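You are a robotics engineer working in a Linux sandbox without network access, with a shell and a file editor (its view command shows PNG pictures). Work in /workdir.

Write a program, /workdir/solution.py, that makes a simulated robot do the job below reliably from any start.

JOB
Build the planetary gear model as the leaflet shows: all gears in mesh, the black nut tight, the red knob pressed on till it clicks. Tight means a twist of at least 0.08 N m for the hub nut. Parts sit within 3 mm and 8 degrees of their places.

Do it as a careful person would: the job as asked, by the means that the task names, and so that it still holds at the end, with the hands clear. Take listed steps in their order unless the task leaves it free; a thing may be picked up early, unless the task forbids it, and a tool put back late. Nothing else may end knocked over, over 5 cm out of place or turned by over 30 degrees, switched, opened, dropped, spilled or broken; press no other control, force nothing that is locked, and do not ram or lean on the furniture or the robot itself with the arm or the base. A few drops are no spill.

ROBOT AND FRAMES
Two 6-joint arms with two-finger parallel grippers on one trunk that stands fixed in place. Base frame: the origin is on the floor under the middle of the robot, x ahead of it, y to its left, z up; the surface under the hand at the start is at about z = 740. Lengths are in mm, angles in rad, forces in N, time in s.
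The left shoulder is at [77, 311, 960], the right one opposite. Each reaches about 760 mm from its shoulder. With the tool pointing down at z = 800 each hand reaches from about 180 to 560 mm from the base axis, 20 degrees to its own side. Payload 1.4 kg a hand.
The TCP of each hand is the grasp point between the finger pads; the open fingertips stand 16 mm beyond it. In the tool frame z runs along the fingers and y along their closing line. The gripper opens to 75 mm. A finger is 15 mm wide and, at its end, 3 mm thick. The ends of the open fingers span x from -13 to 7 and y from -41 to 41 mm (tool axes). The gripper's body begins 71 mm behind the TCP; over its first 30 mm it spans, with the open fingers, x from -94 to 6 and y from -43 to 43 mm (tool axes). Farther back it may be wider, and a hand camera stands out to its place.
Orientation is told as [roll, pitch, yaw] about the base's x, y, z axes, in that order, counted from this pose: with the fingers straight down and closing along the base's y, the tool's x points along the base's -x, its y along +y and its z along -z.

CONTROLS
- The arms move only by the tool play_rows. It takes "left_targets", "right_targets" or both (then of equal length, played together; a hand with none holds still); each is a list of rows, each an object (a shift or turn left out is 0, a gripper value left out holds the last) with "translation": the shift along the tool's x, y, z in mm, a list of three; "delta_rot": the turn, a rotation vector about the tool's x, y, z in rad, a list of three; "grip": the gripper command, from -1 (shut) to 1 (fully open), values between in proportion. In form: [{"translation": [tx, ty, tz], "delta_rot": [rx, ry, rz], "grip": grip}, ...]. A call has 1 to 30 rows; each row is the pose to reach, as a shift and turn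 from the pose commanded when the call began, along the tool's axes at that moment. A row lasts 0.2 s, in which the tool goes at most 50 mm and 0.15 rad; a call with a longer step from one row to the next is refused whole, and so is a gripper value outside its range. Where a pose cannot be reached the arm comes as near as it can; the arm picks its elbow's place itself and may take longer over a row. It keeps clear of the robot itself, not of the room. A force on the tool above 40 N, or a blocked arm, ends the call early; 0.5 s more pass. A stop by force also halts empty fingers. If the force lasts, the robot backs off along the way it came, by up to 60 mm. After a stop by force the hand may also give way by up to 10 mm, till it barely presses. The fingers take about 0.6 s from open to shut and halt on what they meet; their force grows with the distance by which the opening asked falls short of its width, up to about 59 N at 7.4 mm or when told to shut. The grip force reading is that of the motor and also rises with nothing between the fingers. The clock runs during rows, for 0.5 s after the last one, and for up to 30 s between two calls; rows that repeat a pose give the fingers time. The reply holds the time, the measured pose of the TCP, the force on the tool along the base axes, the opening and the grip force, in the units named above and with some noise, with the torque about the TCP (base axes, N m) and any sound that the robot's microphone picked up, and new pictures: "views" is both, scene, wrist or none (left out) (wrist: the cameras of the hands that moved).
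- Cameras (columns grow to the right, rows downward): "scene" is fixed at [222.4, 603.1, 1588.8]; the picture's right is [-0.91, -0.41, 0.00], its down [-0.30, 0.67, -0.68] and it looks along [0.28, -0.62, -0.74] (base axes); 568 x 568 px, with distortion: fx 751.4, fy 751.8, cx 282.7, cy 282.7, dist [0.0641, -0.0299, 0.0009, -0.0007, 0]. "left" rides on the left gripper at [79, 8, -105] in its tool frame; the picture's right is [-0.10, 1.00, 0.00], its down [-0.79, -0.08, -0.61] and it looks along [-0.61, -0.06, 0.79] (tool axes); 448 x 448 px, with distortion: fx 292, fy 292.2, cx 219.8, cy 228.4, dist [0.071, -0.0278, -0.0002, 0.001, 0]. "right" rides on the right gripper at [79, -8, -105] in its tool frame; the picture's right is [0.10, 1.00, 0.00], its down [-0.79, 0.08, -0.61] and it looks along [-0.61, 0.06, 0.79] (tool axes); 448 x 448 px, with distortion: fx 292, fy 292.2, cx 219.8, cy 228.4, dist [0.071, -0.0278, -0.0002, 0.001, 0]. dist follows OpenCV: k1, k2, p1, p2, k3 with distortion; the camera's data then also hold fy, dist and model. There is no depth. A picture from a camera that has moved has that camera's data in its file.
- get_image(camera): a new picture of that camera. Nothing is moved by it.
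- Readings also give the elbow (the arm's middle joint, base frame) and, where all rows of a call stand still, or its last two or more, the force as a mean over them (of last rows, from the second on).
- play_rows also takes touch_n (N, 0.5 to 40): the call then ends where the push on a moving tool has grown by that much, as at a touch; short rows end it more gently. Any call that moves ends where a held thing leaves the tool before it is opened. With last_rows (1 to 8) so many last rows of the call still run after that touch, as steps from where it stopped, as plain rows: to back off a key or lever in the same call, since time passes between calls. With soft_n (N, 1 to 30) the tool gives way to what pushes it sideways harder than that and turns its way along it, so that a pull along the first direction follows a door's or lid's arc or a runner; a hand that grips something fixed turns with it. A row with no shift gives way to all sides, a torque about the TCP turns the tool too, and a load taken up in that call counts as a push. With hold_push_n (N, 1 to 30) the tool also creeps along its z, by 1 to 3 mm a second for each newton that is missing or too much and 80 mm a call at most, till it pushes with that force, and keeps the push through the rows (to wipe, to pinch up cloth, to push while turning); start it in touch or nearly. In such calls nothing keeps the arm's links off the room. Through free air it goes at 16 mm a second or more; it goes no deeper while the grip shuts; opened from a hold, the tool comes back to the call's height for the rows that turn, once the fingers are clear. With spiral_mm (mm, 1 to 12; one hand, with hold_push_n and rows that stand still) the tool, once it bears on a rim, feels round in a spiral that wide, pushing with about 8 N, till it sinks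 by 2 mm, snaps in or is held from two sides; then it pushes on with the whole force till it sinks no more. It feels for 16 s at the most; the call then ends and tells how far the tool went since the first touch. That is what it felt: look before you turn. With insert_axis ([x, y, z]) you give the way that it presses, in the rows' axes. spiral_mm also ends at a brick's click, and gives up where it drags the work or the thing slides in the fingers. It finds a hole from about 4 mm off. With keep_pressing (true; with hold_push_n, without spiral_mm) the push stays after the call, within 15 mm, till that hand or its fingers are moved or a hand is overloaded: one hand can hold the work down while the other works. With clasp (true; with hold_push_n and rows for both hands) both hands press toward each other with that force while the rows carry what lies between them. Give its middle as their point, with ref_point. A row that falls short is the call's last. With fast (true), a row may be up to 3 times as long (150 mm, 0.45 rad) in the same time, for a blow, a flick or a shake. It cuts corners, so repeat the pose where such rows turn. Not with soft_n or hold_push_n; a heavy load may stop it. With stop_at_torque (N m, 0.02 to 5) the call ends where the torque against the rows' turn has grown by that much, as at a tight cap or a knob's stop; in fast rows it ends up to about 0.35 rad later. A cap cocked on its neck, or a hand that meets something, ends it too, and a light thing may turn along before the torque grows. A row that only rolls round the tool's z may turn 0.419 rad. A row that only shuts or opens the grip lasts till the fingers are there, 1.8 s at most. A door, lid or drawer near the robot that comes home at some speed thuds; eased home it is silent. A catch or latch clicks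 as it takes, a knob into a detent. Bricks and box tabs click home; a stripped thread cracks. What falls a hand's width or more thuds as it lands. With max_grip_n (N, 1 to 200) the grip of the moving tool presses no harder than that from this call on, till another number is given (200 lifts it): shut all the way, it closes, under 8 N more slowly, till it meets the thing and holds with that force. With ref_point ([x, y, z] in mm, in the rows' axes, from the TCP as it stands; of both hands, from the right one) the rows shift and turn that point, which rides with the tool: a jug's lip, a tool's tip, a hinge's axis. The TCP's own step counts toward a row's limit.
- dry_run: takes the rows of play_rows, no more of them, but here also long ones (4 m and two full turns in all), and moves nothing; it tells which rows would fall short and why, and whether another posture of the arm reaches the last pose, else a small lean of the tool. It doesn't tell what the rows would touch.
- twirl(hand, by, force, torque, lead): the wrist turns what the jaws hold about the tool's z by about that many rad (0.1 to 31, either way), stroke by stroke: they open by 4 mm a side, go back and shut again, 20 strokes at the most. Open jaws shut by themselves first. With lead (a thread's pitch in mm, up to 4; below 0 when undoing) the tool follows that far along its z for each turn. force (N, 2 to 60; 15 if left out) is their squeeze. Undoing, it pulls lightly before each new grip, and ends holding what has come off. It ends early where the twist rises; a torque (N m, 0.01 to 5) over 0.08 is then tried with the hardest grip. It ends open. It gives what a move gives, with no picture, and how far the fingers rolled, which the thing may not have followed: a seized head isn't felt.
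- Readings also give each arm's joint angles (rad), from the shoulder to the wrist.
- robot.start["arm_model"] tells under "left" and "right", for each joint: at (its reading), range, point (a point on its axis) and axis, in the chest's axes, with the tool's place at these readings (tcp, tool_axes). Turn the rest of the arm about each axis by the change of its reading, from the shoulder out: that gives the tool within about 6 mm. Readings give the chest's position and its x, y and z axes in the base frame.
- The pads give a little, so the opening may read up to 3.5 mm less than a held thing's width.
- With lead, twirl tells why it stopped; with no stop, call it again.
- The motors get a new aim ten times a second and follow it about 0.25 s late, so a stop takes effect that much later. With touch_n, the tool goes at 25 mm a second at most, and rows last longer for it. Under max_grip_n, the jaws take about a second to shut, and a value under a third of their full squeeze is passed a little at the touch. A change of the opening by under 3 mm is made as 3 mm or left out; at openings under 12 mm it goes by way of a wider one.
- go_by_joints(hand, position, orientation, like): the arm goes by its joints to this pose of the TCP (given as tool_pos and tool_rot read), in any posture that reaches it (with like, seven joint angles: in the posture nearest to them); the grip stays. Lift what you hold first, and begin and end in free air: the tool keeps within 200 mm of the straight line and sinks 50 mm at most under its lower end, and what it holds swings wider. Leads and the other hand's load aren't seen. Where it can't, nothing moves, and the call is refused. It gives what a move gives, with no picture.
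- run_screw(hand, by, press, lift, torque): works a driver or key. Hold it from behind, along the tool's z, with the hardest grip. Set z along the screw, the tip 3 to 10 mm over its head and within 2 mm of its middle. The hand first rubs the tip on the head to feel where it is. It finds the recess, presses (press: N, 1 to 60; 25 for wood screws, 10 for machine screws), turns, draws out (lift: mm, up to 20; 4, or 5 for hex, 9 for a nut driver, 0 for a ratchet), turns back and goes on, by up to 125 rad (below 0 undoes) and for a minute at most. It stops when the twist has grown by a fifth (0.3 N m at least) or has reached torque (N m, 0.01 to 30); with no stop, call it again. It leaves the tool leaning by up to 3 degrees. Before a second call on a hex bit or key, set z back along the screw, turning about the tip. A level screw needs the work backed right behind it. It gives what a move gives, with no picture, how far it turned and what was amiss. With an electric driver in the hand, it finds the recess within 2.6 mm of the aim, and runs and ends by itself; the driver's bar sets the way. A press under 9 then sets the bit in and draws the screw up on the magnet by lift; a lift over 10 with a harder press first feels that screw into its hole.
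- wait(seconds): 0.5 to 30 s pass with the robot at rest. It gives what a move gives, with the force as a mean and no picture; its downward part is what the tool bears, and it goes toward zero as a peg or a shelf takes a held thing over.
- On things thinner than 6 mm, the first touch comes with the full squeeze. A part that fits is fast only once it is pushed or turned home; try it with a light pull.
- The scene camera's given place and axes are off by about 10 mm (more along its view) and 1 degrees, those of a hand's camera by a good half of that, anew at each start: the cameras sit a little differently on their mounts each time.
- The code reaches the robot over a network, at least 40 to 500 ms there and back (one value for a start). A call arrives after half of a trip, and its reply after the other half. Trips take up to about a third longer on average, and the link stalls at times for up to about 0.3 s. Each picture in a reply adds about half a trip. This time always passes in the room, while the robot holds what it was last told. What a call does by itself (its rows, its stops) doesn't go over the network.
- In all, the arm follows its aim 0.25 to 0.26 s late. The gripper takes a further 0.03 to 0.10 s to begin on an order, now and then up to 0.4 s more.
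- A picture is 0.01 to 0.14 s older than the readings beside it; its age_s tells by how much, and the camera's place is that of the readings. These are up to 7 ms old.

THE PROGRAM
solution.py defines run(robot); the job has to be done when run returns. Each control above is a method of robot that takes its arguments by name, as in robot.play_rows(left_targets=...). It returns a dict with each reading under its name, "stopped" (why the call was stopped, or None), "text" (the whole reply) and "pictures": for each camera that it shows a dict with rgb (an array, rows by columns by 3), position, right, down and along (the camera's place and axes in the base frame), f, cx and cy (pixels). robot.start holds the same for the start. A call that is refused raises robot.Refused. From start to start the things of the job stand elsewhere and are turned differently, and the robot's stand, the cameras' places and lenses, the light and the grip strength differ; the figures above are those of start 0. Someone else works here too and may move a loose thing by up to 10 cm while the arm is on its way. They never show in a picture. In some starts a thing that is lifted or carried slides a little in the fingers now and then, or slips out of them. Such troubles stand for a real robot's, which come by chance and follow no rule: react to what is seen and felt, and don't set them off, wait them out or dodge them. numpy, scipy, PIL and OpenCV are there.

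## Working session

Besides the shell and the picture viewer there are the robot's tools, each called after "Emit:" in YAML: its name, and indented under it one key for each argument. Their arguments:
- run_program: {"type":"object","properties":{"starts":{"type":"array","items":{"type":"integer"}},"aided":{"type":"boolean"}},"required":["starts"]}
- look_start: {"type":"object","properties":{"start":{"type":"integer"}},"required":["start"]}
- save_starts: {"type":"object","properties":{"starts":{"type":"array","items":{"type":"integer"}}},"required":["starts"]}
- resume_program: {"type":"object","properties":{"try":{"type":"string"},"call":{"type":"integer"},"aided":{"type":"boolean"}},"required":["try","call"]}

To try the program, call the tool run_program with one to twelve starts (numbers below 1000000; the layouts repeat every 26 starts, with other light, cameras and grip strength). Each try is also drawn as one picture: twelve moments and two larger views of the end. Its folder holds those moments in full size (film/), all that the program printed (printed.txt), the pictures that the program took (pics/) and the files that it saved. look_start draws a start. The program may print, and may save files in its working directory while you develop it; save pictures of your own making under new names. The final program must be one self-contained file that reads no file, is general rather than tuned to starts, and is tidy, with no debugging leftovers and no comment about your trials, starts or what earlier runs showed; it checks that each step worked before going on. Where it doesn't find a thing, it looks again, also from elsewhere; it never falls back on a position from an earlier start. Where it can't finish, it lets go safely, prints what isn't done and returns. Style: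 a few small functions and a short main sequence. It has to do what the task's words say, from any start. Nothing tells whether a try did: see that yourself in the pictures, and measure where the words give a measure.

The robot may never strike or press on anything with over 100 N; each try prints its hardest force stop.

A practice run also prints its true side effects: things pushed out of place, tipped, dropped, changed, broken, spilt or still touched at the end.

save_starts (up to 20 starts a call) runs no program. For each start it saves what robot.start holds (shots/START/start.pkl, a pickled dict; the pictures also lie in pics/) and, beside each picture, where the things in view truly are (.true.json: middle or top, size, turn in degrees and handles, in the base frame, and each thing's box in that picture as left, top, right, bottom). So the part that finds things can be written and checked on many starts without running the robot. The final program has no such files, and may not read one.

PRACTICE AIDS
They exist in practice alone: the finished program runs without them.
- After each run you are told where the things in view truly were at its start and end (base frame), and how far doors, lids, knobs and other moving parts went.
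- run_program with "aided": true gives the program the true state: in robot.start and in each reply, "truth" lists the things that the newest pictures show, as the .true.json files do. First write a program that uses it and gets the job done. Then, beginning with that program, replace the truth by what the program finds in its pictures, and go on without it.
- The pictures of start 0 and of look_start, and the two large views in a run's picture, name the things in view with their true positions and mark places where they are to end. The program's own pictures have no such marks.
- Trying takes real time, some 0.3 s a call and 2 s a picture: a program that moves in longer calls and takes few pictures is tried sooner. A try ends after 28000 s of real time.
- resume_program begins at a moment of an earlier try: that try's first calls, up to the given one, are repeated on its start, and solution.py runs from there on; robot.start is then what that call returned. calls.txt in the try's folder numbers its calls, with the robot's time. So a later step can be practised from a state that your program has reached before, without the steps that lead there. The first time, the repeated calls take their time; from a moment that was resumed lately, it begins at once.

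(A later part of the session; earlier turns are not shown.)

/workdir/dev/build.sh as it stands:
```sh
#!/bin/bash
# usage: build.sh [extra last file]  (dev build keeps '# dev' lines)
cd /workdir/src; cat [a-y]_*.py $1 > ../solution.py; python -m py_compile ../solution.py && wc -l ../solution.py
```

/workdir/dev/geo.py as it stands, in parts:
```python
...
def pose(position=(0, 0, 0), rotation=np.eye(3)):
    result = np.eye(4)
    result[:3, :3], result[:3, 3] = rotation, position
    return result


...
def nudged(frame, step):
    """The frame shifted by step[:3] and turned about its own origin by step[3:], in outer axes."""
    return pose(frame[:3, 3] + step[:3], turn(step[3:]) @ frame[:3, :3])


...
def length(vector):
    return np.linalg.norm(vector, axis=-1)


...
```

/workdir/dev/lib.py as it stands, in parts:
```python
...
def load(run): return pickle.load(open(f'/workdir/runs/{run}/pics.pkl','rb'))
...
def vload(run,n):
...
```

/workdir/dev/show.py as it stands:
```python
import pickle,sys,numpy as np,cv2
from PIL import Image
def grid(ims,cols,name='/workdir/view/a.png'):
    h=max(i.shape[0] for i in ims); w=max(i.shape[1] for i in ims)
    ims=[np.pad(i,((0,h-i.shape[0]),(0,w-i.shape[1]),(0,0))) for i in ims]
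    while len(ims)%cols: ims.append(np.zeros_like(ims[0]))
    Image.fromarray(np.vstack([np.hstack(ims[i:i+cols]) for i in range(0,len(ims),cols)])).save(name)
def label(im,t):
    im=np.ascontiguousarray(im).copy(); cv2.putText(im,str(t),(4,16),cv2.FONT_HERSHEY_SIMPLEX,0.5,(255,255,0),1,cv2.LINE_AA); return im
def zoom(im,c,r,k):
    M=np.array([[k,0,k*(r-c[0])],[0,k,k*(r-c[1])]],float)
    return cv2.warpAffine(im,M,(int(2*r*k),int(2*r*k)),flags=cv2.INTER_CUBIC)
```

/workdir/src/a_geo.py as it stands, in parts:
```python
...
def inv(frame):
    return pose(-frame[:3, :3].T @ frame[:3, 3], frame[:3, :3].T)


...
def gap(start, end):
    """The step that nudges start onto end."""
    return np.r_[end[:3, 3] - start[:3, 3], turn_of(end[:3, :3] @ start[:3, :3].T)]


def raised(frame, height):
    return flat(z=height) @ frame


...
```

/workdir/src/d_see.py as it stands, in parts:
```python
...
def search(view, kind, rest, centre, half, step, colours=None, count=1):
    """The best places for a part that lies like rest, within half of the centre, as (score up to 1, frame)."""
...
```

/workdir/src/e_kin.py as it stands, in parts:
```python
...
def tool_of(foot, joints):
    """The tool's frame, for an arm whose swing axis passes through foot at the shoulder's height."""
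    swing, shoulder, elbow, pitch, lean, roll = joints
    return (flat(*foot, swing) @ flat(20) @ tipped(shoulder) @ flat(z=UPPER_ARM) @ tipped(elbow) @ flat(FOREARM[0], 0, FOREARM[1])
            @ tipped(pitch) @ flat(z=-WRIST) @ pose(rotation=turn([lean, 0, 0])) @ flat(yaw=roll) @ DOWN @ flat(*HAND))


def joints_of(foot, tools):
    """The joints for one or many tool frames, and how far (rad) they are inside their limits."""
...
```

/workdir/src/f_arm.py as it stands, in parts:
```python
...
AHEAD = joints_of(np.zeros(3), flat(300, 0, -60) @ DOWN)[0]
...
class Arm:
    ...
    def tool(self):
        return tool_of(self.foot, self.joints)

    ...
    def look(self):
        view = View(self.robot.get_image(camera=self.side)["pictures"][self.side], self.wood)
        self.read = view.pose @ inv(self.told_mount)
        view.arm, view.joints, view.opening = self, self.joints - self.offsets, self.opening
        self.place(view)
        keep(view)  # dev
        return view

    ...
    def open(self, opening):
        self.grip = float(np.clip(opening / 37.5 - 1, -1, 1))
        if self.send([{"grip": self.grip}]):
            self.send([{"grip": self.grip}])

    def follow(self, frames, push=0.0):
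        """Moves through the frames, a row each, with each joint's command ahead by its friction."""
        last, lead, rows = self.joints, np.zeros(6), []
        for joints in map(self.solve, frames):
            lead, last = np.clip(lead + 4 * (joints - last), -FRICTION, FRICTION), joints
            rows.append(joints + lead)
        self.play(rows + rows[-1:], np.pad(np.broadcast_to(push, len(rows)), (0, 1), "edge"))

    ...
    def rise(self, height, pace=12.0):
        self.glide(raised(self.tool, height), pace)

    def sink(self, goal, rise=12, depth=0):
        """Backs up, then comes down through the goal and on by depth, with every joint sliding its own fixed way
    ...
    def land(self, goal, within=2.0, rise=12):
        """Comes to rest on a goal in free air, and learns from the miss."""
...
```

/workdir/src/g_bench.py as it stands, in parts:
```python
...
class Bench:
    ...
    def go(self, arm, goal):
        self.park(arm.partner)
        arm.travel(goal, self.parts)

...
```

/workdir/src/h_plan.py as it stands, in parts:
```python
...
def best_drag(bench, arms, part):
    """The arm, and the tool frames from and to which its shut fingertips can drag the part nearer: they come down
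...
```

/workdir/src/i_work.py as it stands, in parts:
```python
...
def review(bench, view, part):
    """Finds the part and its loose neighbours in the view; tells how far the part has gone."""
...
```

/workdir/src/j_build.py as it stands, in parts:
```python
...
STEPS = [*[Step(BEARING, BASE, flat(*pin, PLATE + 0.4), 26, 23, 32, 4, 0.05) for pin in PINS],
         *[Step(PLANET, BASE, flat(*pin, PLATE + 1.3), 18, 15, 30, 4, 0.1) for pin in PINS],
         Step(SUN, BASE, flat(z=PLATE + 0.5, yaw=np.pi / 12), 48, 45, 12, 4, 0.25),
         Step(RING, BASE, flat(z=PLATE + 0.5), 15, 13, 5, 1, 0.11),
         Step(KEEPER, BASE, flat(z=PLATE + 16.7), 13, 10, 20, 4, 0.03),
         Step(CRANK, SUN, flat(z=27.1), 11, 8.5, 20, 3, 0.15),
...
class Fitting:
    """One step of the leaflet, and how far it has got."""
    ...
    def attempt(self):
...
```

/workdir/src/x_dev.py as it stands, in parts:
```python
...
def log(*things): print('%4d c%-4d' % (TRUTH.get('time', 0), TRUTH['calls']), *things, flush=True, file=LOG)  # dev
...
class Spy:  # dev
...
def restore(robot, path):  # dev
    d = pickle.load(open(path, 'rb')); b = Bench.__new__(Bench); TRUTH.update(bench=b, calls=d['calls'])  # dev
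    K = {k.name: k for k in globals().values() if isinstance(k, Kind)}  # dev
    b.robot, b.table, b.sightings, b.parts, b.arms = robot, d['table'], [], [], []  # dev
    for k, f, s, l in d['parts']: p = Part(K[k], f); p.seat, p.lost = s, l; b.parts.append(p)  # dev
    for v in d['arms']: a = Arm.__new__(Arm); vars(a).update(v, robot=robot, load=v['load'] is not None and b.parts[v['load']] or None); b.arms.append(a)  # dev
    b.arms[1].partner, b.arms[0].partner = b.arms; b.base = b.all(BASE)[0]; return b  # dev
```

```bash
cd /workdir/dev && cat > t36.py <<'E'
from lib import *
import re,json
rows=[]
for run in sorted(glob.glob('/workdir/runs/03[45]_start*'))+['/workdir/runs/039_start114']:
  fs=sorted([f for f in glob.glob(run+'/pics/*.json') if not f.split('/')[-1].startswith('000')],key=lambda f:int(f.split('/')[-1].split('_')[0]))
  out={'left':[],'right':[]}
  for l in open(run+'/log.txt'):
    if 'calibrated' in l: E=dict(zip(('right','left'),[np.array(x.split(','),float) for x in re.findall(r'array\(\[(.*?)\]',l)]))
    m=re.search(r'noticed (\d+) (planet|sun|nut|ring|knob) (\[.*?\]) .*TRUE-me \[(.*?)\]',l)
    if m and int(m[1])<len(fs):
        f=fs[int(m[1])]; side=f.split('_')[-1][:-5]; d=json.load(open(f)); s=1 if side=='left' else -1
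        cam=pose(d['position'],np.c_[d['right'],d['down'],d['along']])
        mount=pose([79,8*s,-105],Rotation.from_matrix(np.c_[[-.1*s,1,0],[-.79,-.08*s,-.61],[-.61,-.06*s,.79]]).as_matrix())
        foot=np.array([60,300*s,960.]); tool=cam@inv(mount); j=joints_of(foot,tool)[0]
        shift=(tool_of(foot,AHEAD)-tool_of(foot,AHEAD+E[side][:6]/1e3))[:3,3]
        out[side].append([*j,*shift,*np.array(m[4].split(),float),length(tool[:3,3]-foot)])
  for side,o in out.items():
    o=np.array(o)
    if len(o) and (o[:,2]>-.3).sum()>2:
        o[:,9:12]-=np.median(o[o[:,2]>-.3,9:12],0); rows+=list(o)
R=np.array(rows); np.save('t36.npy',R); print(len(R))
for r in R[R[:,2].argsort()]:
    if r[2]<-.35 and abs(r[6])>12: print('elbow %.2f swing %.2f'%(r[2],r[0]),'shift',r[6:9],'err',r[9:12],'share %.2f'%(-r[9:12]@r[6:9]/(r[6:9]@r[6:9])))
E
python t36.py
```

```text
884
elbow -1.03 swing 0.41 shift [19.26 -1.73 -0.69] err [-18.   -2.4  -4.2] share 0.91
elbow -1.00 swing 0.29 shift [16.37 -1.85 -3.08] err [-10.1   -5.15   0.65] share 0.56
elbow -0.97 swing 0.37 shift [16.37 -1.85 -3.08] err [-9.7  -6.65 -2.45] share 0.49
elbow -0.97 swing 0.37 shift [16.37 -1.85 -3.08] err [-12.2   -6.75  -1.45] share 0.65
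elbow -0.97 swing 0.45 shift [23.83 -2.67 -5.89] err [-19.75  -1.95  -2.25] share 0.74
elbow -0.97 swing -0.01 shift [-25.04   0.58   2.15] err [13. -1. -4.] share 0.53
elbow -0.95 swing -0.26 shift [-16.97   3.77   0.95] err [ 8.4  8.  -6.8] share 0.39
elbow -0.92 swing 0.31 shift [-25.04   0.58   2.15] err [14.3 -1.9 -5.6] share 0.59
elbow -0.89 swing -0.21 shift [-17.95   4.24   1.2 ] err [ 6.5  5.3 -3.1] share 0.29
elbow -0.88 swing -0.22 shift [25.1  -3.41 -5.21] err [-17.65   0.85  -3.85] share 0.64
elbow -0.88 swing -0.26 shift [-16.97   3.77   0.95] err [ 7.   8.  -4.9] share 0.31
elbow -0.88 swing 0.42 shift [19.26 -1.73 -0.69] err [-13.5  -2.6  -3. ] share 0.68
elbow -0.88 swing -0.23 shift [25.1  -3.41 -5.21] err [-18.75   1.35  -2.95] share 0.69
elbow -0.87 swing -0.19 shift [-12.29   0.81   2.83] err [-0.1 -5.1  1.4] share -0.01
elbow -0.87 swing 0.65 shift [25.1  -3.41 -5.21] err [-14.35   0.05  -1.55] share 0.53
elbow -0.87 swing -0.19 shift [-12.29   0.81   2.83] err [ 1.  -3.7  2. ] share 0.06
elbow -0.86 swing 0.12 shift [19.26 -1.73 -0.69] err [-16.8   2.   -4.9] share 0.86
elbow -0.86 swing 0.12 shift [19.26 -1.73 -0.69] err [-18.6   0.5  -1.5] share 0.96
elbow -0.83 swing 0.25 shift [16.37 -1.85 -3.08] err [-8.3  -3.95  0.45] share 0.46
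elbow -0.82 swing 0.48 shift [-16.97   3.77   0.95] err [ 0.4  2.7 -1. ] share -0.01
elbow -0.82 swing 0.68 shift [25.1  -3.41 -5.21] err [-11.95   1.15  -1.75] share 0.44
elbow -0.81 swing 0.03 shift [16.37 -1.85 -3.08] err [-7.4  -3.15 -1.75] share 0.39
elbow -0.81 swing 0.06 shift [-16.97   3.77   0.95] err [6.7 5.8 0.3] share 0.30
elbow -0.80 swing 0.72 shift [-16.97   3.77   0.95] err [-0.5  0.4 -0.2] share -0.03
elbow -0.79 swing 0.27 shift [19.26 -1.73 -0.69] err [-15.5   0.   -1.6] share 0.79
elbow -0.79 swing 0.73 shift [-16.97   3.77   0.95] err [-0.8  1.   0.5] share -0.06
elbow -0.78 swing 0.15 shift [-25.04   0.58   2.15] err [12.2 -1.1 -4.9] share 0.50
elbow -0.78 swing 0.15 shift [-25.04   0.58   2.15] err [ 9.  -0.5 -0.2] share 0.36
elbow -0.78 swing 0.21 shift [19.26 -1.73 -0.69] err [-14.7   0.1  -1.3] share 0.75
elbow -0.77 swing 0.13 shift [19.26 -1.73 -0.69] err [-16.    1.1  -0.8] share 0.83
elbow -0.77 swing 0.13 shift [19.26 -1.73 -0.69] err [-14.4   2.2  -4.2] share 0.74
elbow -0.77 swing -0.13 shift [-12.64  -5.52   2.45] err [ 0.   -1.95  2.05] share -0.08
elbow -0.77 swing 0.04 shift [-16.97   3.77   0.95] err [ 5.5  4.8 -2. ] share 0.25
elbow -0.76 swing -0.27 shift [-17.95   4.24   1.2 ] err [ 5.6  6.8 -4.4] share 0.23
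elbow -0.75 swing 0.32 shift [-25.04   0.58   2.15] err [11.  -0.9 -2.8] share 0.45
elbow -0.75 swing 0.28 shift [19.26 -1.73 -0.69] err [-14.1   0.1  -0.5] share 0.72
elbow -0.75 swing -0.45 shift [-12.29   0.81   2.83] err [-0.1  0.3  0.8] share -0.02
elbow -0.75 swing -0.13 shift [-12.64  -5.52   2.45] err [ 0.   -1.95  1.65] share -0.08
elbow -0.74 swing -0.22 shift [-12.64  -5.52   2.45] err [-1.5  -1.75  2.45] share -0.18
elbow -0.72 swing 0.47 shift [-16.97   3.77   0.95] err [-1.   1.5  0.4] share -0.08
elbow -0.72 swing -0.90 shift [-12.29   0.81   2.83] err [ 0.2 -0.1 -2.1] share 0.05
elbow -0.71 swing 0.03 shift [-25.04   0.58   2.15] err [10.2 -1.4 -3.8] share 0.42
elbow -0.71 swing 0.22 shift [-25.04   0.58   2.15] err [ 9.  -1.1 -2.2] share 0.37
elbow -0.71 swing 0.22 shift [-25.04   0.58   2.15] err [ 9.7 -2.8 -4.3] share 0.40
elbow -0.69 swing 0.40 shift [16.37 -1.85 -3.08] err [-3.   -0.85  1.25] share 0.18
elbow -0.68 swing -0.22 shift [-12.64  -5.52   2.45] err [-0.4  -2.65  1.45] share -0.12
elbow -0.65 swing 0.15 shift [16.37 -1.85 -3.08] err [-4.3  -1.95  2.05] share 0.26
elbow -0.65 swing 0.15 shift [16.37 -1.85 -3.08] err [-4.2  -0.75  0.15] share 0.24
elbow -0.65 swing 0.24 shift [16.37 -1.85 -3.08] err [-5.   -1.75  2.05] share 0.30
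elbow -0.63 swing -0.90 shift [-12.29   0.81   2.83] err [ 0.1  0.2 -1.6] share 0.04
elbow -0.63 swing -0.45 shift [-12.29   0.81   2.83] err [-0.5  0.4  1.2] share -0.06
elbow -0.61 swing -0.32 shift [-12.29   0.81   2.83] err [-0.6 -0.5  1.8] share -0.08
elbow -0.60 swing -0.08 shift [23.83 -2.67 -5.89] err [-11.75   2.25  -2.45] share 0.45
elbow -0.58 swing 0.37 shift [16.37 -1.85 -3.08] err [-1.3  -1.45  2.05] share 0.09
elbow -0.58 swing 0.37 shift [16.37 -1.85 -3.08] err [-3.   -1.55  2.65] share 0.19
elbow -0.58 swing 0.24 shift [16.37 -1.85 -3.08] err [-2.6  -1.25  3.35] share 0.18
elbow -0.57 swing 0.98 shift [25.1  -3.41 -5.21] err [ 0.75 -0.55 -4.35] share -0.06
elbow -0.56 swing -0.01 shift [-25.26   0.4    2.19] err [ 7.8 -0.4 -1.4] share 0.31
elbow -0.55 swing -0.32 shift [-12.29   0.81   2.83] err [-0.5  0.3  1.9] share -0.07
elbow -0.55 swing 0.15 shift [16.37 -1.85 -3.08] err [-2.5   0.15  1.95] share 0.17
elbow -0.54 swing 0.16 shift [-25.04   0.58   2.15] err [ 7.1 -0.8 -1.5] share 0.29
elbow -0.54 swing 0.99 shift [25.1  -3.41 -5.21] err [ 0.85 -1.35 -4.35] share -0.07
elbow -0.52 swing 0.42 shift [23.83 -2.67 -5.89] err [-8.55 -0.55 -2.65] share 0.31
elbow -0.51 swing -0.16 shift [-12.92  -6.71   2.02] err [ 0.3 -2.8  2.6] share -0.09
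elbow -0.50 swing 0.37 shift [16.37 -1.85 -3.08] err [-2.   -1.45  2.75] share 0.14
elbow -0.50 swing 0.37 shift [16.37 -1.85 -3.08] err [-0.6  -1.35  2.35] share 0.05
elbow -0.49 swing -0.16 shift [-12.64  -5.52   2.45] err [ 0.2  -1.85  0.55] share -0.05
elbow -0.48 swing 0.29 shift [-25.26   0.4    2.19] err [ 5.2  1.  -1.2] share 0.21
elbow -0.46 swing 0.37 shift [16.37 -1.85 -3.08] err [-0.5  -0.15  1.55] share 0.05
elbow -0.46 swing 0.55 shift [-17.95   4.24   1.2 ] err [-1.6  0.7  0.1] share -0.09
elbow -0.45 swing 0.34 shift [-25.26   0.4    2.19] err [ 5.6  0.  -0.5] share 0.22
elbow -0.43 swing 0.70 shift [23.83 -2.67 -5.89] err [-0.65 -1.75 -0.55] share 0.01
elbow -0.43 swing 0.32 shift [19.26 -1.73 -0.69] err [-5.  -1.2  1.5] share 0.25
elbow -0.42 swing 0.41 shift [16.37 -1.85 -3.08] err [ 0.1  -0.45  2.55] share 0.02
elbow -0.42 swing 0.43 shift [23.83 -2.67 -5.89] err [-5.95 -0.65 -2.35] share 0.21
elbow -0.40 swing -0.15 shift [-12.92  -6.71   2.02] err [-0.4 -0.8  1.2] share -0.06
elbow -0.40 swing -0.19 shift [-12.64  -5.52   2.45] err [ 0.7  -0.65  0.95] share 0.01
elbow -0.40 swing -0.19 shift [-12.64  -5.52   2.45] err [ 2.   -1.35  0.25] share 0.09
elbow -0.39 swing -0.14 shift [-12.64  -5.52   2.45] err [ 0.4  -1.45  0.45] share -0.02
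elbow -0.38 swing 0.13 shift [-25.04   0.58   2.15] err [ 5.5 -0.8 -0.6] share 0.22
elbow -0.38 swing 0.03 shift [-25.26   0.4    2.19] err [ 4.   0.1 -0.5] share 0.16
elbow -0.38 swing 0.83 shift [16.37 -1.85 -3.08] err [ 0.7   0.15 -0.55] share -0.05
elbow -0.36 swing 0.37 shift [16.37 -1.85 -3.08] err [-0.4   0.95  1.75] share 0.05
elbow -0.35 swing -0.19 shift [-12.92  -6.71   2.02] err [-0.6 -0.2  0.1] share -0.04
```

```bash
cd /workdir/runs && python - <<'E'
import re,glob
for f in sorted(glob.glob('03[0-9]_*/log.txt')):
    L=open(f).read().split('\n')
    for i,l in enumerate(L):
        if 'drag from' in l:
            p=[x for x in L[max(0,i-4):i] if re.search(r'drag \w+ (left|right)',x)][-1]; kind=p.split()[3]
            to=next((x for x in L[i:i+4] if 'drag to' in x),'')
            n=next((x for x in L[i:i+14] if 'noticed' in x and kind in x),'')
            g=lambda s,k=0:(re.findall(r'\[(.*?)\]',s)+['']*3)[k].split()[:3]
            print(f[:12],' '.join(p.split()[3:5]),p.split()[-1],l.split()[4],g(l),g(to),g(n,1),n.split('tilt')[-1][:4])
E
```

```text
030_start62/ planet left 1.05 0 ['0.5', '-1.3', '2.4'] ['-0.1', '1.8', '-2.2'] ['-69.2', '12.', '-0.7']  0 y
030_start67/ planet left 0.95 0 ['0.9', '-1.4', '1.9'] ['0.3', '1.', '-2.1'] ['-70.5', '-4.4', '0.']  0 y
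030_start69/ planet right 0.80 0 ['0.1', '-0.7', '0.2'] ['1.6', '-2.9', '-2.5'] ['-63.1', '-27.7', '-0.1']  0 y
030_start69/ planet left 1.00 0 ['-0.8', '-1.1', '1.9'] ['-0.6', '-3.7', '-1.7'] ['-70.', '7.1', '0.4']  0 y
030_start72/ planet left 1.05 0 ['-2.', '-1.1', '0.'] ['-1.8', '2.4', '-7.4'] ['-69.1', '18.1', '-6.1']  0 y
030_start73/ bearing left 0.60 0 ['-1.', '-0.1', '-0.7'] ['-13.2', '5.3', '-11.2'] ['-0.2', '1.8', '0.1']  0 y
030_start73/ bearing left 0.60 -3.5 ['-1.7', '-0.5', '0.1'] ['-13.', '4.9', '-11.6'] ['1.1', '1.3', '-0.1']  0 y
030_start73/ bearing left 0.60 3.5 ['-0.1', '0.1', '-0.4'] ['-12.7', '5.5', '-11.4'] ['0.2', '-0.1', '-0.2']  0 y
034_start75/ planet right 0.85 0 ['0.5', '-1.1', '1.6'] ['-1.', '2.3', '-2.2'] ['-63.3', '-26.7', '0.9']  0 y
034_start86/ planet right 0.85 0 ['2.1', '-3.', '2.7'] ['-0.8', '2.7', '-2.7'] ['-66.3', '-22.7', '-0.']  0 y
035_start88/ planet left 1.00 0 ['-0.9', '-1.6', '0.9'] ['-0.1', '2.3', '-2.1'] ['-67.8', '13.7', '-0.4']  0 y
035_start88/ keeper left 0.60 0 ['-0.5', '0.1', '0.3'] ['-2.3', '-1.2', '-3.2'] ['-62.', '10.6', '0.1']  0 y
035_start92/ base right 0.60 0 ['0.6', '-2.1', '1.6'] ['-13.5', '-3.2', '-19.8'] [] 
035_start92/ base right 0.60 -3.5 ['-0.3', '-0.1', '-0.1'] ['-12.7', '-3.4', '-19.4'] [] 
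035_start92/ base right 0.60 3.5 ['0.6', '0.2', '1.9'] ['-13.', '-3.3', '-19.7'] [] 
035_start93/ planet left 0.95 0 ['2.7', '-1.', '8.9'] ['0.3', '0.6', '-2.3'] ['-68.4', '-1.7', '0.3']  0 y
035_start95/ planet right 0.80 0 ['-0.3', '0.', '0.8'] ['-0.3', '-1.3', '-2.9'] ['-67.3', '-23.7', '0.3']  0 y
035_start95/ planet left 1.00 0 ['-0.9', '-0.4', '0.9'] ['0.2', '-3.6', '-1.6'] ['-69.', '6.9', '0.4']  0 y
035_start98/ planet left 1.00 0 ['-0.9', '-1.3', '1.5'] ['-2.6', '2.5', '-6.9'] ['-69.8', '15.', '-5.6']  0 y
039_start121 planet right 0.80 0 ['-0.7', '-1.3', '4.2'] ['-7.6', '-5.8', '-16.3'] ['-46.2', '6.8', '1.6']  180
```

```bash
cd /workdir/dev && sed -n 55,71p ../src/b_shape.py; cat > t37.py <<'E'
from lib import *
grid([label(zoom(vload('039_start121',n).rgb,(240,190),80,3),n) for n in (89,90,91)],3)
E
python t37.py
```

```text
def mirrored(*half):
    """A whole outline from its half at y > 0, given in order of rising x."""
    return np.r_[np.array(half) * [1, -1], np.array(half)[::-1]]


def rounded(half_x, half_y, radius):
    angles = np.linspace(0, np.pi / 2, 6)
    corner = np.c_[half_x - radius + radius * np.cos(angles), half_y - radius + radius * np.sin(angles)]
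    return np.r_[corner, corner[::-1] * [-1, 1], -corner, corner[::-1] * [1, -1]]


def teeth(count, outline, height, taper, paint):
    thin = outline * [1, 0.2]
    sections = [(thin, 0), (outline, taper), (outline, height - taper), (thin, height)]
    return [stack(sections, paint, yaw) for yaw in circle(count)]
```

View /workdir/view/a.png

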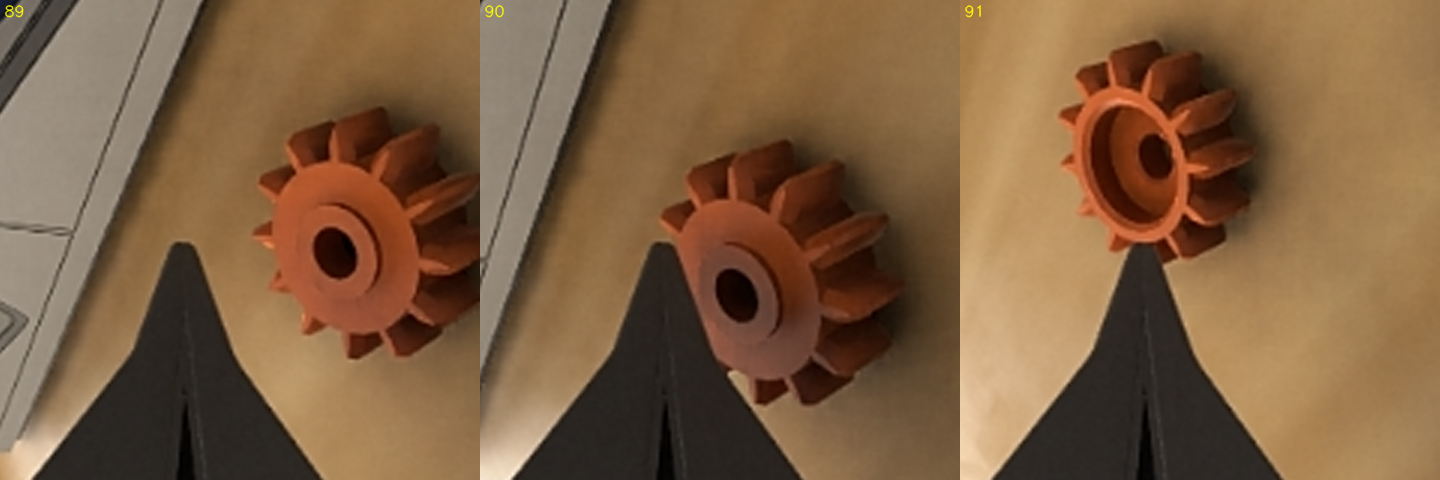

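```bash
cd /workdir && ls runs/039_start121/c*.pkl | tr '\n' ' '; cat > src/z_res.py <<'E'
def draw_near(bench, part):
    arm, start, _ = best_drag(bench, bench.arms, part)
    arm.open(0)
    bench.go(arm, raised(start, 60))
    review(bench, arm.look(), part)
    start = best_drag(bench, [arm], part)[1]
    bench.go(arm, raised(start, 25))
    arm.land(raised(start, 15), within=4)
    review(bench, arm.look(), part)
    start, end = np.array(best_drag(bench, [arm], part)[1:])
    arm.sink(start, 15)
    log("   drag from", gap(start, arm.tool)); arm.look()
    path = [start] * 3 + [nudged(start, gap(start, end) * share) for share in np.linspace(0, 1, 24) ** 1.3]
    for a, b in (0, 10), (10, 13), (13, 15), (15, 17), (17, 19), (19, 22), (22, 27):
        arm.follow(path[a:b], 2)
        log("   at", gap(start, arm.tool), arm.reply[arm.side + '_ft_force'], arm.look().number)
    arm.rise(50); arm.look()

def run(robot):
    bench = restore(Spy(robot), '/workdir/runs/039_start121/c0301.pkl')
    for arm in bench.arms: arm.reply = robot.start
    for p in bench.parts: p.home = p.seat is not None
    Fitting(bench, STEPS[4]).attempt()
E
dev/build.sh z_res.py; sed -n 299,303p runs/039_start121/calls.txt
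```

```text
runs/039_start121/c0000.pkl runs/039_start121/c0117.pkl runs/039_start121/c0147.pkl runs/039_start121/c0167.pkl runs/039_start121/c0201.pkl runs/039_start121/c0221.pkl runs/039_start121/c0254.pkl runs/039_start121/c0275.pkl runs/039_start121/c0301.pkl runs/039_start121/c0313.pkl runs/039_start121/c0334.pkl runs/039_start121/c0428.pkl 1790 ../solution.py
299 566.4 s play_rows
300 568.7 s play_rows
301 568.9 s get_image
302 571.3 s play_rows
303 572.8 s play_rows
```

Emit:
resume_program:
  try: "039_start121"
  call: 301
  aided: true

```text
start 121: the program ran to its end; ended at 602 s after 26 calls; force stops 0; side effects: none; picture: runs/040_start121/film.png
truly, at the start (base frame, mm): gear base middle [356.0, -206.0, 772.0], turned -2.0 degrees; ball bearing middle [460.0, 162.0, 755.0], turned -91.0 degrees; planet gear middle [761.0, 208.0, 748.0], turned -29.0 degrees; ball bearing middle [460.0, 110.0, 755.0], turned -90.0 degrees; planet gear middle [681.0, -45.0, 748.0], turned 145.0 degrees; ball bearing middle [460.0, 58.0, 755.0], turned -90.0 degrees; planet gear middle [391.0, 138.0, 748.0], turned 72.0 degrees; sun gear middle [534.0, 19.0, 758.0], turned -148.0 degrees; ring gear middle [559.0, -147.0, 747.0], turned 0.0 degrees; three-armed keeper middle [542.0, 150.0, 744.0], turned 86.0 degrees; crank arm middle [611.0, -403.0, 750.0], turned -115.0 degrees; hub nut middle [323.0, 48.0, 747.0], turned 57.0 degrees; crank knob middle [501.0, -314.0, 749.0], turned 101.0 degrees
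truly, at the end (base frame, mm): gear base middle [356.0, -206.0, 772.0], turned -2.0 degrees; ball bearing middle [387.0, -225.0, 759.0], turned -154.0 degrees; planet gear middle [761.0, 208.0, 748.0], turned -29.0 degrees; ball bearing middle [325.0, -223.0, 759.0], turned -137.0 degrees; planet gear middle [669.0, -44.0, 748.0], turned 145.0 degrees; planet gear middle [358.0, -171.0, 763.0], turned 103.0 degrees; sun gear middle [528.0, 26.0, 758.0], turned -149.0 degrees; ring gear middle [559.0, -147.0, 747.0], turned 0.0 degrees; three-armed keeper middle [542.0, 150.0, 744.0], turned 86.0 degrees; crank arm middle [611.0, -403.0, 750.0], turned -115.0 degrees; hub nut middle [323.0, 48.0, 747.0], turned 57.0 degrees; crank knob middle [501.0, -314.0, 749.0], turned 101.0 degrees; leaflet middle [829.0, -90.0, 873.0], turned -90.0 degrees
```

```bash
cd /workdir/dev && cut -c1-170 ../runs/040_start121/log.txt; cat > t37.py <<'E'
from lib import *
grid([label(zoom(vload(sys.argv[1],n).rgb,(230,200),75,2.4),n) for n in range(*map(int,sys.argv[2:]))],5)
E
python t37.py 040_start121 1 11
```

```text
   0 c301  drag planet right cost 2.77 tilt 0.80
 577 c306    notice planet ['0.58', '0.59']
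 577 c306    noticed 0 planet [682.9 -51.3 748.3] [-0.   0.5  0.2] TRUE-me [-1.9  6.3 -0.3] foot [740.0, 755.0] tilt 0 yaw 145.0
 577 c306  drag planet right cost 2.63 tilt 0.80
 582 c308     land [-0.   0.5 -6.1] [-0.5  0.5  0.1] [ -1.6 -20.5  23.4 -13.8   3.3  -3.5] [ 0.9 -2.4 10.6 -3.7  0.6  2.1]
 582 c309    notice planet ['0.48', '0.48']
 582 c309    noticed 1 planet [682.6 -51.2 747.6] [-0.3  0.1 -0.7] TRUE-me [-1.6  6.2  0.4] foot [740.0, 755.0] tilt 0 yaw 145.0
 582 c309  drag planet right cost 2.63 tilt 0.80
 586 c310     drag from [-2.5 -0.9 -0.8 -0.   0.   0. ]
 589 c313     at [-10.4  -2.1  -1.8  -0.   -0.   -0. ] [11.5, 3.9, -1.5] 3
 590 c315     at [-20.   -1.3  -1.9  -0.   -0.    0. ] [10.9, 4.8, -1.9] 4
 592 c317     at [-27.   -1.5  -3.1  -0.   -0.   -0. ] [9.4, 3.8, -0.7] 5
 594 c319     at [-33.9  -1.4  -3.2  -0.   -0.    0. ] [8.6, 2.4, -1.4] 6
 595 c321     at [-47.   -1.5 -11.9  -0.    0.   -0. ] [5.9, 2.6, -2.3] 7
 597 c323     at [-56.5  -4.6 -16.2  -0.    0.   -0. ] [9.8, 3.3, -3.0] 8
 599 c325     at [-76.6  -4.1 -16.2  -0.    0.   -0. ] [8.5, 4.8, -3.9] 9
```

View /workdir/view/a.png

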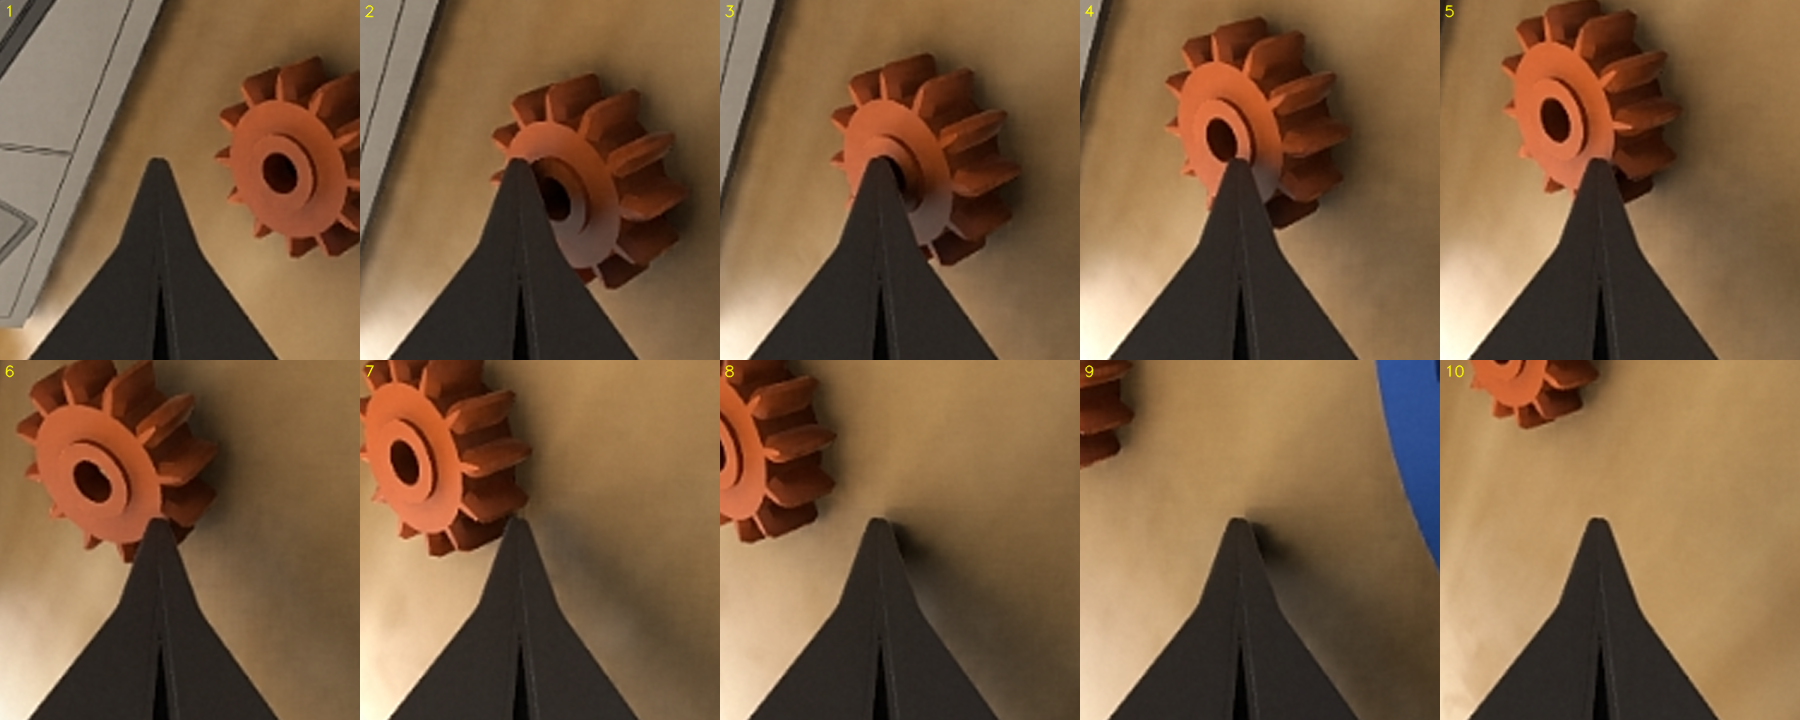

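```bash
cd /workdir/runs && grep -B6 -A48 -m1 "drag from" 035_start92/log.txt | cut -c1-150 | grep -v land; grep -h -c . 035_start92/log.txt; grep -m1 calibrated 035_start92/log.txt | cut -c1-40,240-330; grep sight 035_start92/log.txt | head -3
```

```text
 184 c112  drag base right cost 1.51 tilt 0.60
 194 c117    base 41 [-0.1 -0.8  1.   0.   0.  -0.1] 0.51
 194 c117  drag base right cost 1.43 tilt 0.60
 199 c120    base 42 [-1.   1.5 -0.2  0.   0.   0.1] 0.50
 199 c120  drag base right cost 1.43 tilt 0.60
 203 c121     drag from 0 [ 0.6 -2.1  1.6 -0.   0.  -0. ]
 210 c123     drag to [-13.5  -3.2 -19.8  -0.    0.1   0. ]
 212 c125    base 44 [ 1.1  0.1 -3.  -0.1 -0.1 -0.3] 0.42
 212 c125  drag base right cost 1.43 tilt 0.60
 218 c128    base 45 [-2.8 -0.9  2.9  0.1  0.1  0.3] 0.50
 218 c128  drag base right cost 1.42 tilt 0.60
 221 c129     drag from -3.5 [-0.3 -0.1 -0.1  0.   0.   0. ]
 228 c131     drag to [-12.7  -3.4 -19.4  -0.    0.1   0. ]
 230 c133    base 47 [ 0.7 -0.5 -3.  -0.1 -0.1 -0.1] 0.43
 230 c133  drag base right cost 1.43 tilt 0.60
 236 c136    base 48 [-2.9 -0.2  3.1  0.1  0.1  0. ] 0.49
 236 c136  drag base right cost 1.43 tilt 0.60
 239 c137     drag from 3.5 [ 0.6  0.2  1.9 -0.  -0.   0. ]
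 246 c139     drag to [-13.   -3.3 -19.7  -0.    0.1   0. ]
 248 c141    base 50 [ 1.  -1.6 -2.8 -0.1 -0.1 -0.5] 0.42
 248 c141  checkpoint bearing
 248 c141  plan base left [390. 440. 740.] cost 7.61 tilt 0.82 rolls [-0.1, 1.0]
 259 c145    base 51 [-4.6 -0.9  0.3 -0.   0.1  0.7] 0.57
 259 c145  plan base left [390. 440. 740.] cost 6.15 tilt 0.82 rolls [-0.0, 1.0]
 262 c148    base 52 [ 0.1  0.3  0.4  0.  -0.  -0.1] 0.56
 268 c150     sink [ 0.3  0.3 -2.3] [ 0. -0. -0.]
 269 c151     shut 7.2 7.6
 287 c157     put [-0.1  3.6  1.   0.  -0.   0. ]
 302 c164  sight 53 [389.9 437.2 747.7] [  0.8  -1.  150.6] 0.47 ['0.47', '0.47']
 314 c168  sight 54 [389.2 442.3 739.4] [  1.1  -1.3 150.7] 0.51 ['0.51', '0.51']
 318 c170  sight 55 [390.2 441.6 740.5] [  0.9  -1.4 150.6] 0.54 ['0.54', '0.54']
 324 c172  sight 56 [387.  440.4 741.5] [  2.1  -0.8 150.3] 0.61 ['0.61', '0.61']
 328 c174  sight 57 [388.  438.4 742. ] [  1.5  -0.6 150.6] 0.49 ['0.49', '0.49']
 332 c176  sight 58 [389.  439.3 740.9] [  1.1  -0.1 150.3] 0.58 ['0.58', '0.57']
 335 c178  sight 59 [389.8 437.4 741.2] [  0.7   0.1 150.5] 0.52 ['0.52', '0.52']
 339 c180  sight 60 [388.5 439.3 740.5] [  1.3  -0.5 150.4] 0.58 ['0.58', '0.58']
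 339 c180  calibrated 1.10 1.2 [array([ -3.3,   2.1,  -4.3, -46.3,  -3.5,  51.7,  -0.1,  -0.1,   0. ,  -1.2,   5.1,  -0.7,  -0.4,  -0.5,   0.8]), arra
 339 c180  checkpoint bearing
 339 c180  plan bearing left final cost 1.68 tilt 0.03 rolls [-0.0, 0.7]
 348 c183  rack [456.3 161.1 739.4] [ 1.6  0.6 90.2] 0.53
 348 c183    bearing [456.7 161.1 751.3] 1.0 0.53 TRUE-me [ 3.2 -1.1  0.2] foot [752.0, 759.0] tilt 0 yaw -90.0
 348 c183    bearing [456.9 108.6 750.7] 2.0 0.53 TRUE-me [ 3.  -0.6  0.8] foot [752.0, 759.0] tilt 0 yaw -90.0
 348 c183    bearing [456.7 213.3 751.8] 2.0 0.42 TRUE-me [ 3.3 -1.2 -0.3] foot [752.0, 759.0] tilt 0 yaw -90.0
 348 c183    noticed 61 bearing [456.7 213.2 755.3] [-0.3  0.4  0.6] TRUE-me [ 3.3 -1.2 -0.3] foot [752.0, 759.0] tilt 0 yaw -90.0
 348 c183  plan bearing left final cost 0.49 tilt 0.03 rolls [-0.0, 0.7]
 351 c186  rack [457.2 160.6 739.4] [ 1.   0.3 90.2] 0.50
 351 c186    bearing [457.7 160.4 751.2] 1.0 0.55 TRUE-me [ 2.3 -0.4  0.3] foot [752.0, 759.0] tilt 0 yaw -90.0
 351 c186    bearing [457.9 108.1 750.9] 1.0 0.55 TRUE-me [ 2.  -0.   0.6] foot [752.0, 759.0] tilt 0 yaw -90.0
 351 c186    bearing [457.7 212.7 751.5] 1.0 0.39 TRUE-me [ 2.3 -0.7 -0. ] foot [752.0, 759.0] tilt 0 yaw -90.0
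 351 c186    noticed 62 bearing [457.7 212.7 755. ] [ 1.  -0.5 -0.3] TRUE-me [ 2.3 -0.7 -0. ] foot [752.0, 759.0] tilt 0 yaw -90.0
664
 114 c72   calibrated 0.71 1.7 [array([ 0. ,   0.2,   0.7])] TRUE-me [ 1.4 -0.6 -1. ] foot [740.0, 804.0] tilt 0 yaw 35.0
  63 c48   sight 18 [ 600.7 -112.1  733.6] [ 0.2  1.  32.6] 0.44 ['0.43', '0.44']
  67 c50   sight 19 [ 599.4 -111.1  728.4] [ 1.   1.5 32.5] 0.49 ['0.49', '0.49']
  70 c52   sight 20 [ 596.3 -110.1  731.1] [ 0.9  2.1 32.2] 0.48 ['0.48', '0.48']
```

```bash
cd /workdir/dev && cat ed.py; cat tp.py; ls ../shots | tr '\n' ' '; ls ../shots/0 ../shots/0/pics
```

```text
def sub(path, old, new, count=1):
    path='/workdir/src/'+path; s=open(path).read()
    assert s.count(old)>=1, (path, old)
    open(path,'w').write(s.replace(old,new,count))
def between(path, a, b, new):
    path='/workdir/src/'+path; s=open(path).read()
    i=s.index(a); j=s.index(b,i) if b else len(s)
    open(path,'w').write(s[:i]+new+s[j:])
import sys,json; sys.path.insert(0,'dev')
from lib import *
import lib
quiet=len(sys.argv)<2
if quiet: lib.log=lambda *a:None
NAMES={'gear base':BASE,'ball bearing':BEARING,'planet gear':PLANET,'sun gear':SUN,'ring gear':RING,'three-armed keeper':KEEPER,'crank arm':CRANK,'hub nut':NUT,'crank knob':KNOB}
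class R: pass
def layout(n,rng=None):
    T={}
    for f in glob.glob(f'/workdir/shots/{n}/pics/*.true.json'):
        d=json.load(open(f)); d=d if isinstance(d,list) else d.get('things',d)
        for t in d: T[(t['name'],tuple(t['centre']))]=t
    r=R(); r.start=pickle.load(open(f'/workdir/shots/{n}/start.pkl','rb'))
    b=Bench(r); b.table=np.zeros(Relief.SHAPE,np.uint8); b.table[90:,150:1220]=1
    for t in T.values():
        k=NAMES.get(t['name'])
        if k is None: continue
        c=np.array(t['centre']); yaw=np.radians(t['yaw']) if rng is None else rng.uniform(0,6.3)
        f=flat(yaw=yaw)@k.rests[0]; f=flat(*(c-carry(f,k.middle))[:2],t['foot_top_z'][0] if k is BEARING else TABLE)@f
        if k is BEARING and t['tilt']>5: f[2,3]=748.5
        b.parts.append(Part(k,f))
    b.base=b.all(BASE)[0]
    return b
for n in ([int(a) for a in sys.argv[1:]] or range(26)):
  for rng in None,np.random.default_rng(n):
    b=layout(n,rng); out=['%s'%b.base.centre[:2].round()]; t=time.time()
    try:
        if not builders(b):
            m=next_move(b,b.arms,b.base,[]); b.set_base(m.goal); out.append('base->%s'%m.goal[:2,3].round())
        out.append('/'.join(a.side[0] for a in builders(b)))
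        for st in STEPS:
            loose=[p for p in b.all(st.kind) if p.seat is None]
            if not loose: out.append('(%s missing)'%st.kind.name); 
            if not loose and st.kind in(SUN,CRANK): break
            if not loose: continue
            p=min(loose,key=lambda p:length(p.centre-b.base.centre)); w=st.kind.name[:2]+':'
            for k in range(5):
                m=next_move(b,b.arms,p,b.all(st.host)[0].frame@st.seat@np.array([flat(yaw=y) for y in circle({KEEPER:3,CRANK:6}.get(st.kind,24))]))
                if not m:
                    a,f,g=best_drag(b,b.arms,p); p.frame=g@inv(f)@p.frame; w+='drag%d'%(10*tilt_of(f@DOWN)+.5); continue
                w+=m.arm.side[0].upper()+'%d'%(10*tilt_of(p.frame@m.grip.frame@DOWN)+.5)+('' if p.kind is not KNOB else '>%d'%(10*tilt_of(m.goal@m.grip.frame@DOWN)+.5))
                p.frame=m.goal if tilt_of(m.goal)>1 or m.final else flat(*m.goal[:2,3],TABLE,yaw_of(m.goal))
                if m.final: p.seat=inv(b.base.frame)@m.goal; break
            else: w+='LOOP'
            out.append(w)
    except Exception as e: out.append('FAIL %s at %s'%(e,p.centre))
    print(n,' '.join(out),'%.0fs'%(time.time()-t),flush=True)
0 1 10 11 12 13 14 15 16 17 18 19 2 20 21 22 23 24 25 26 27 28 29 3 32 36 39 4 47 5 54 55 6 7 8 80 9 ../shots/0:
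pics
start.pkl

../shots/0/pics:
000_left.json
000_left.png
000_left.true.json
000_right.json
000_right.png
000_right.true.json
000_scene.json
000_scene.png
000_scene.true.json
```

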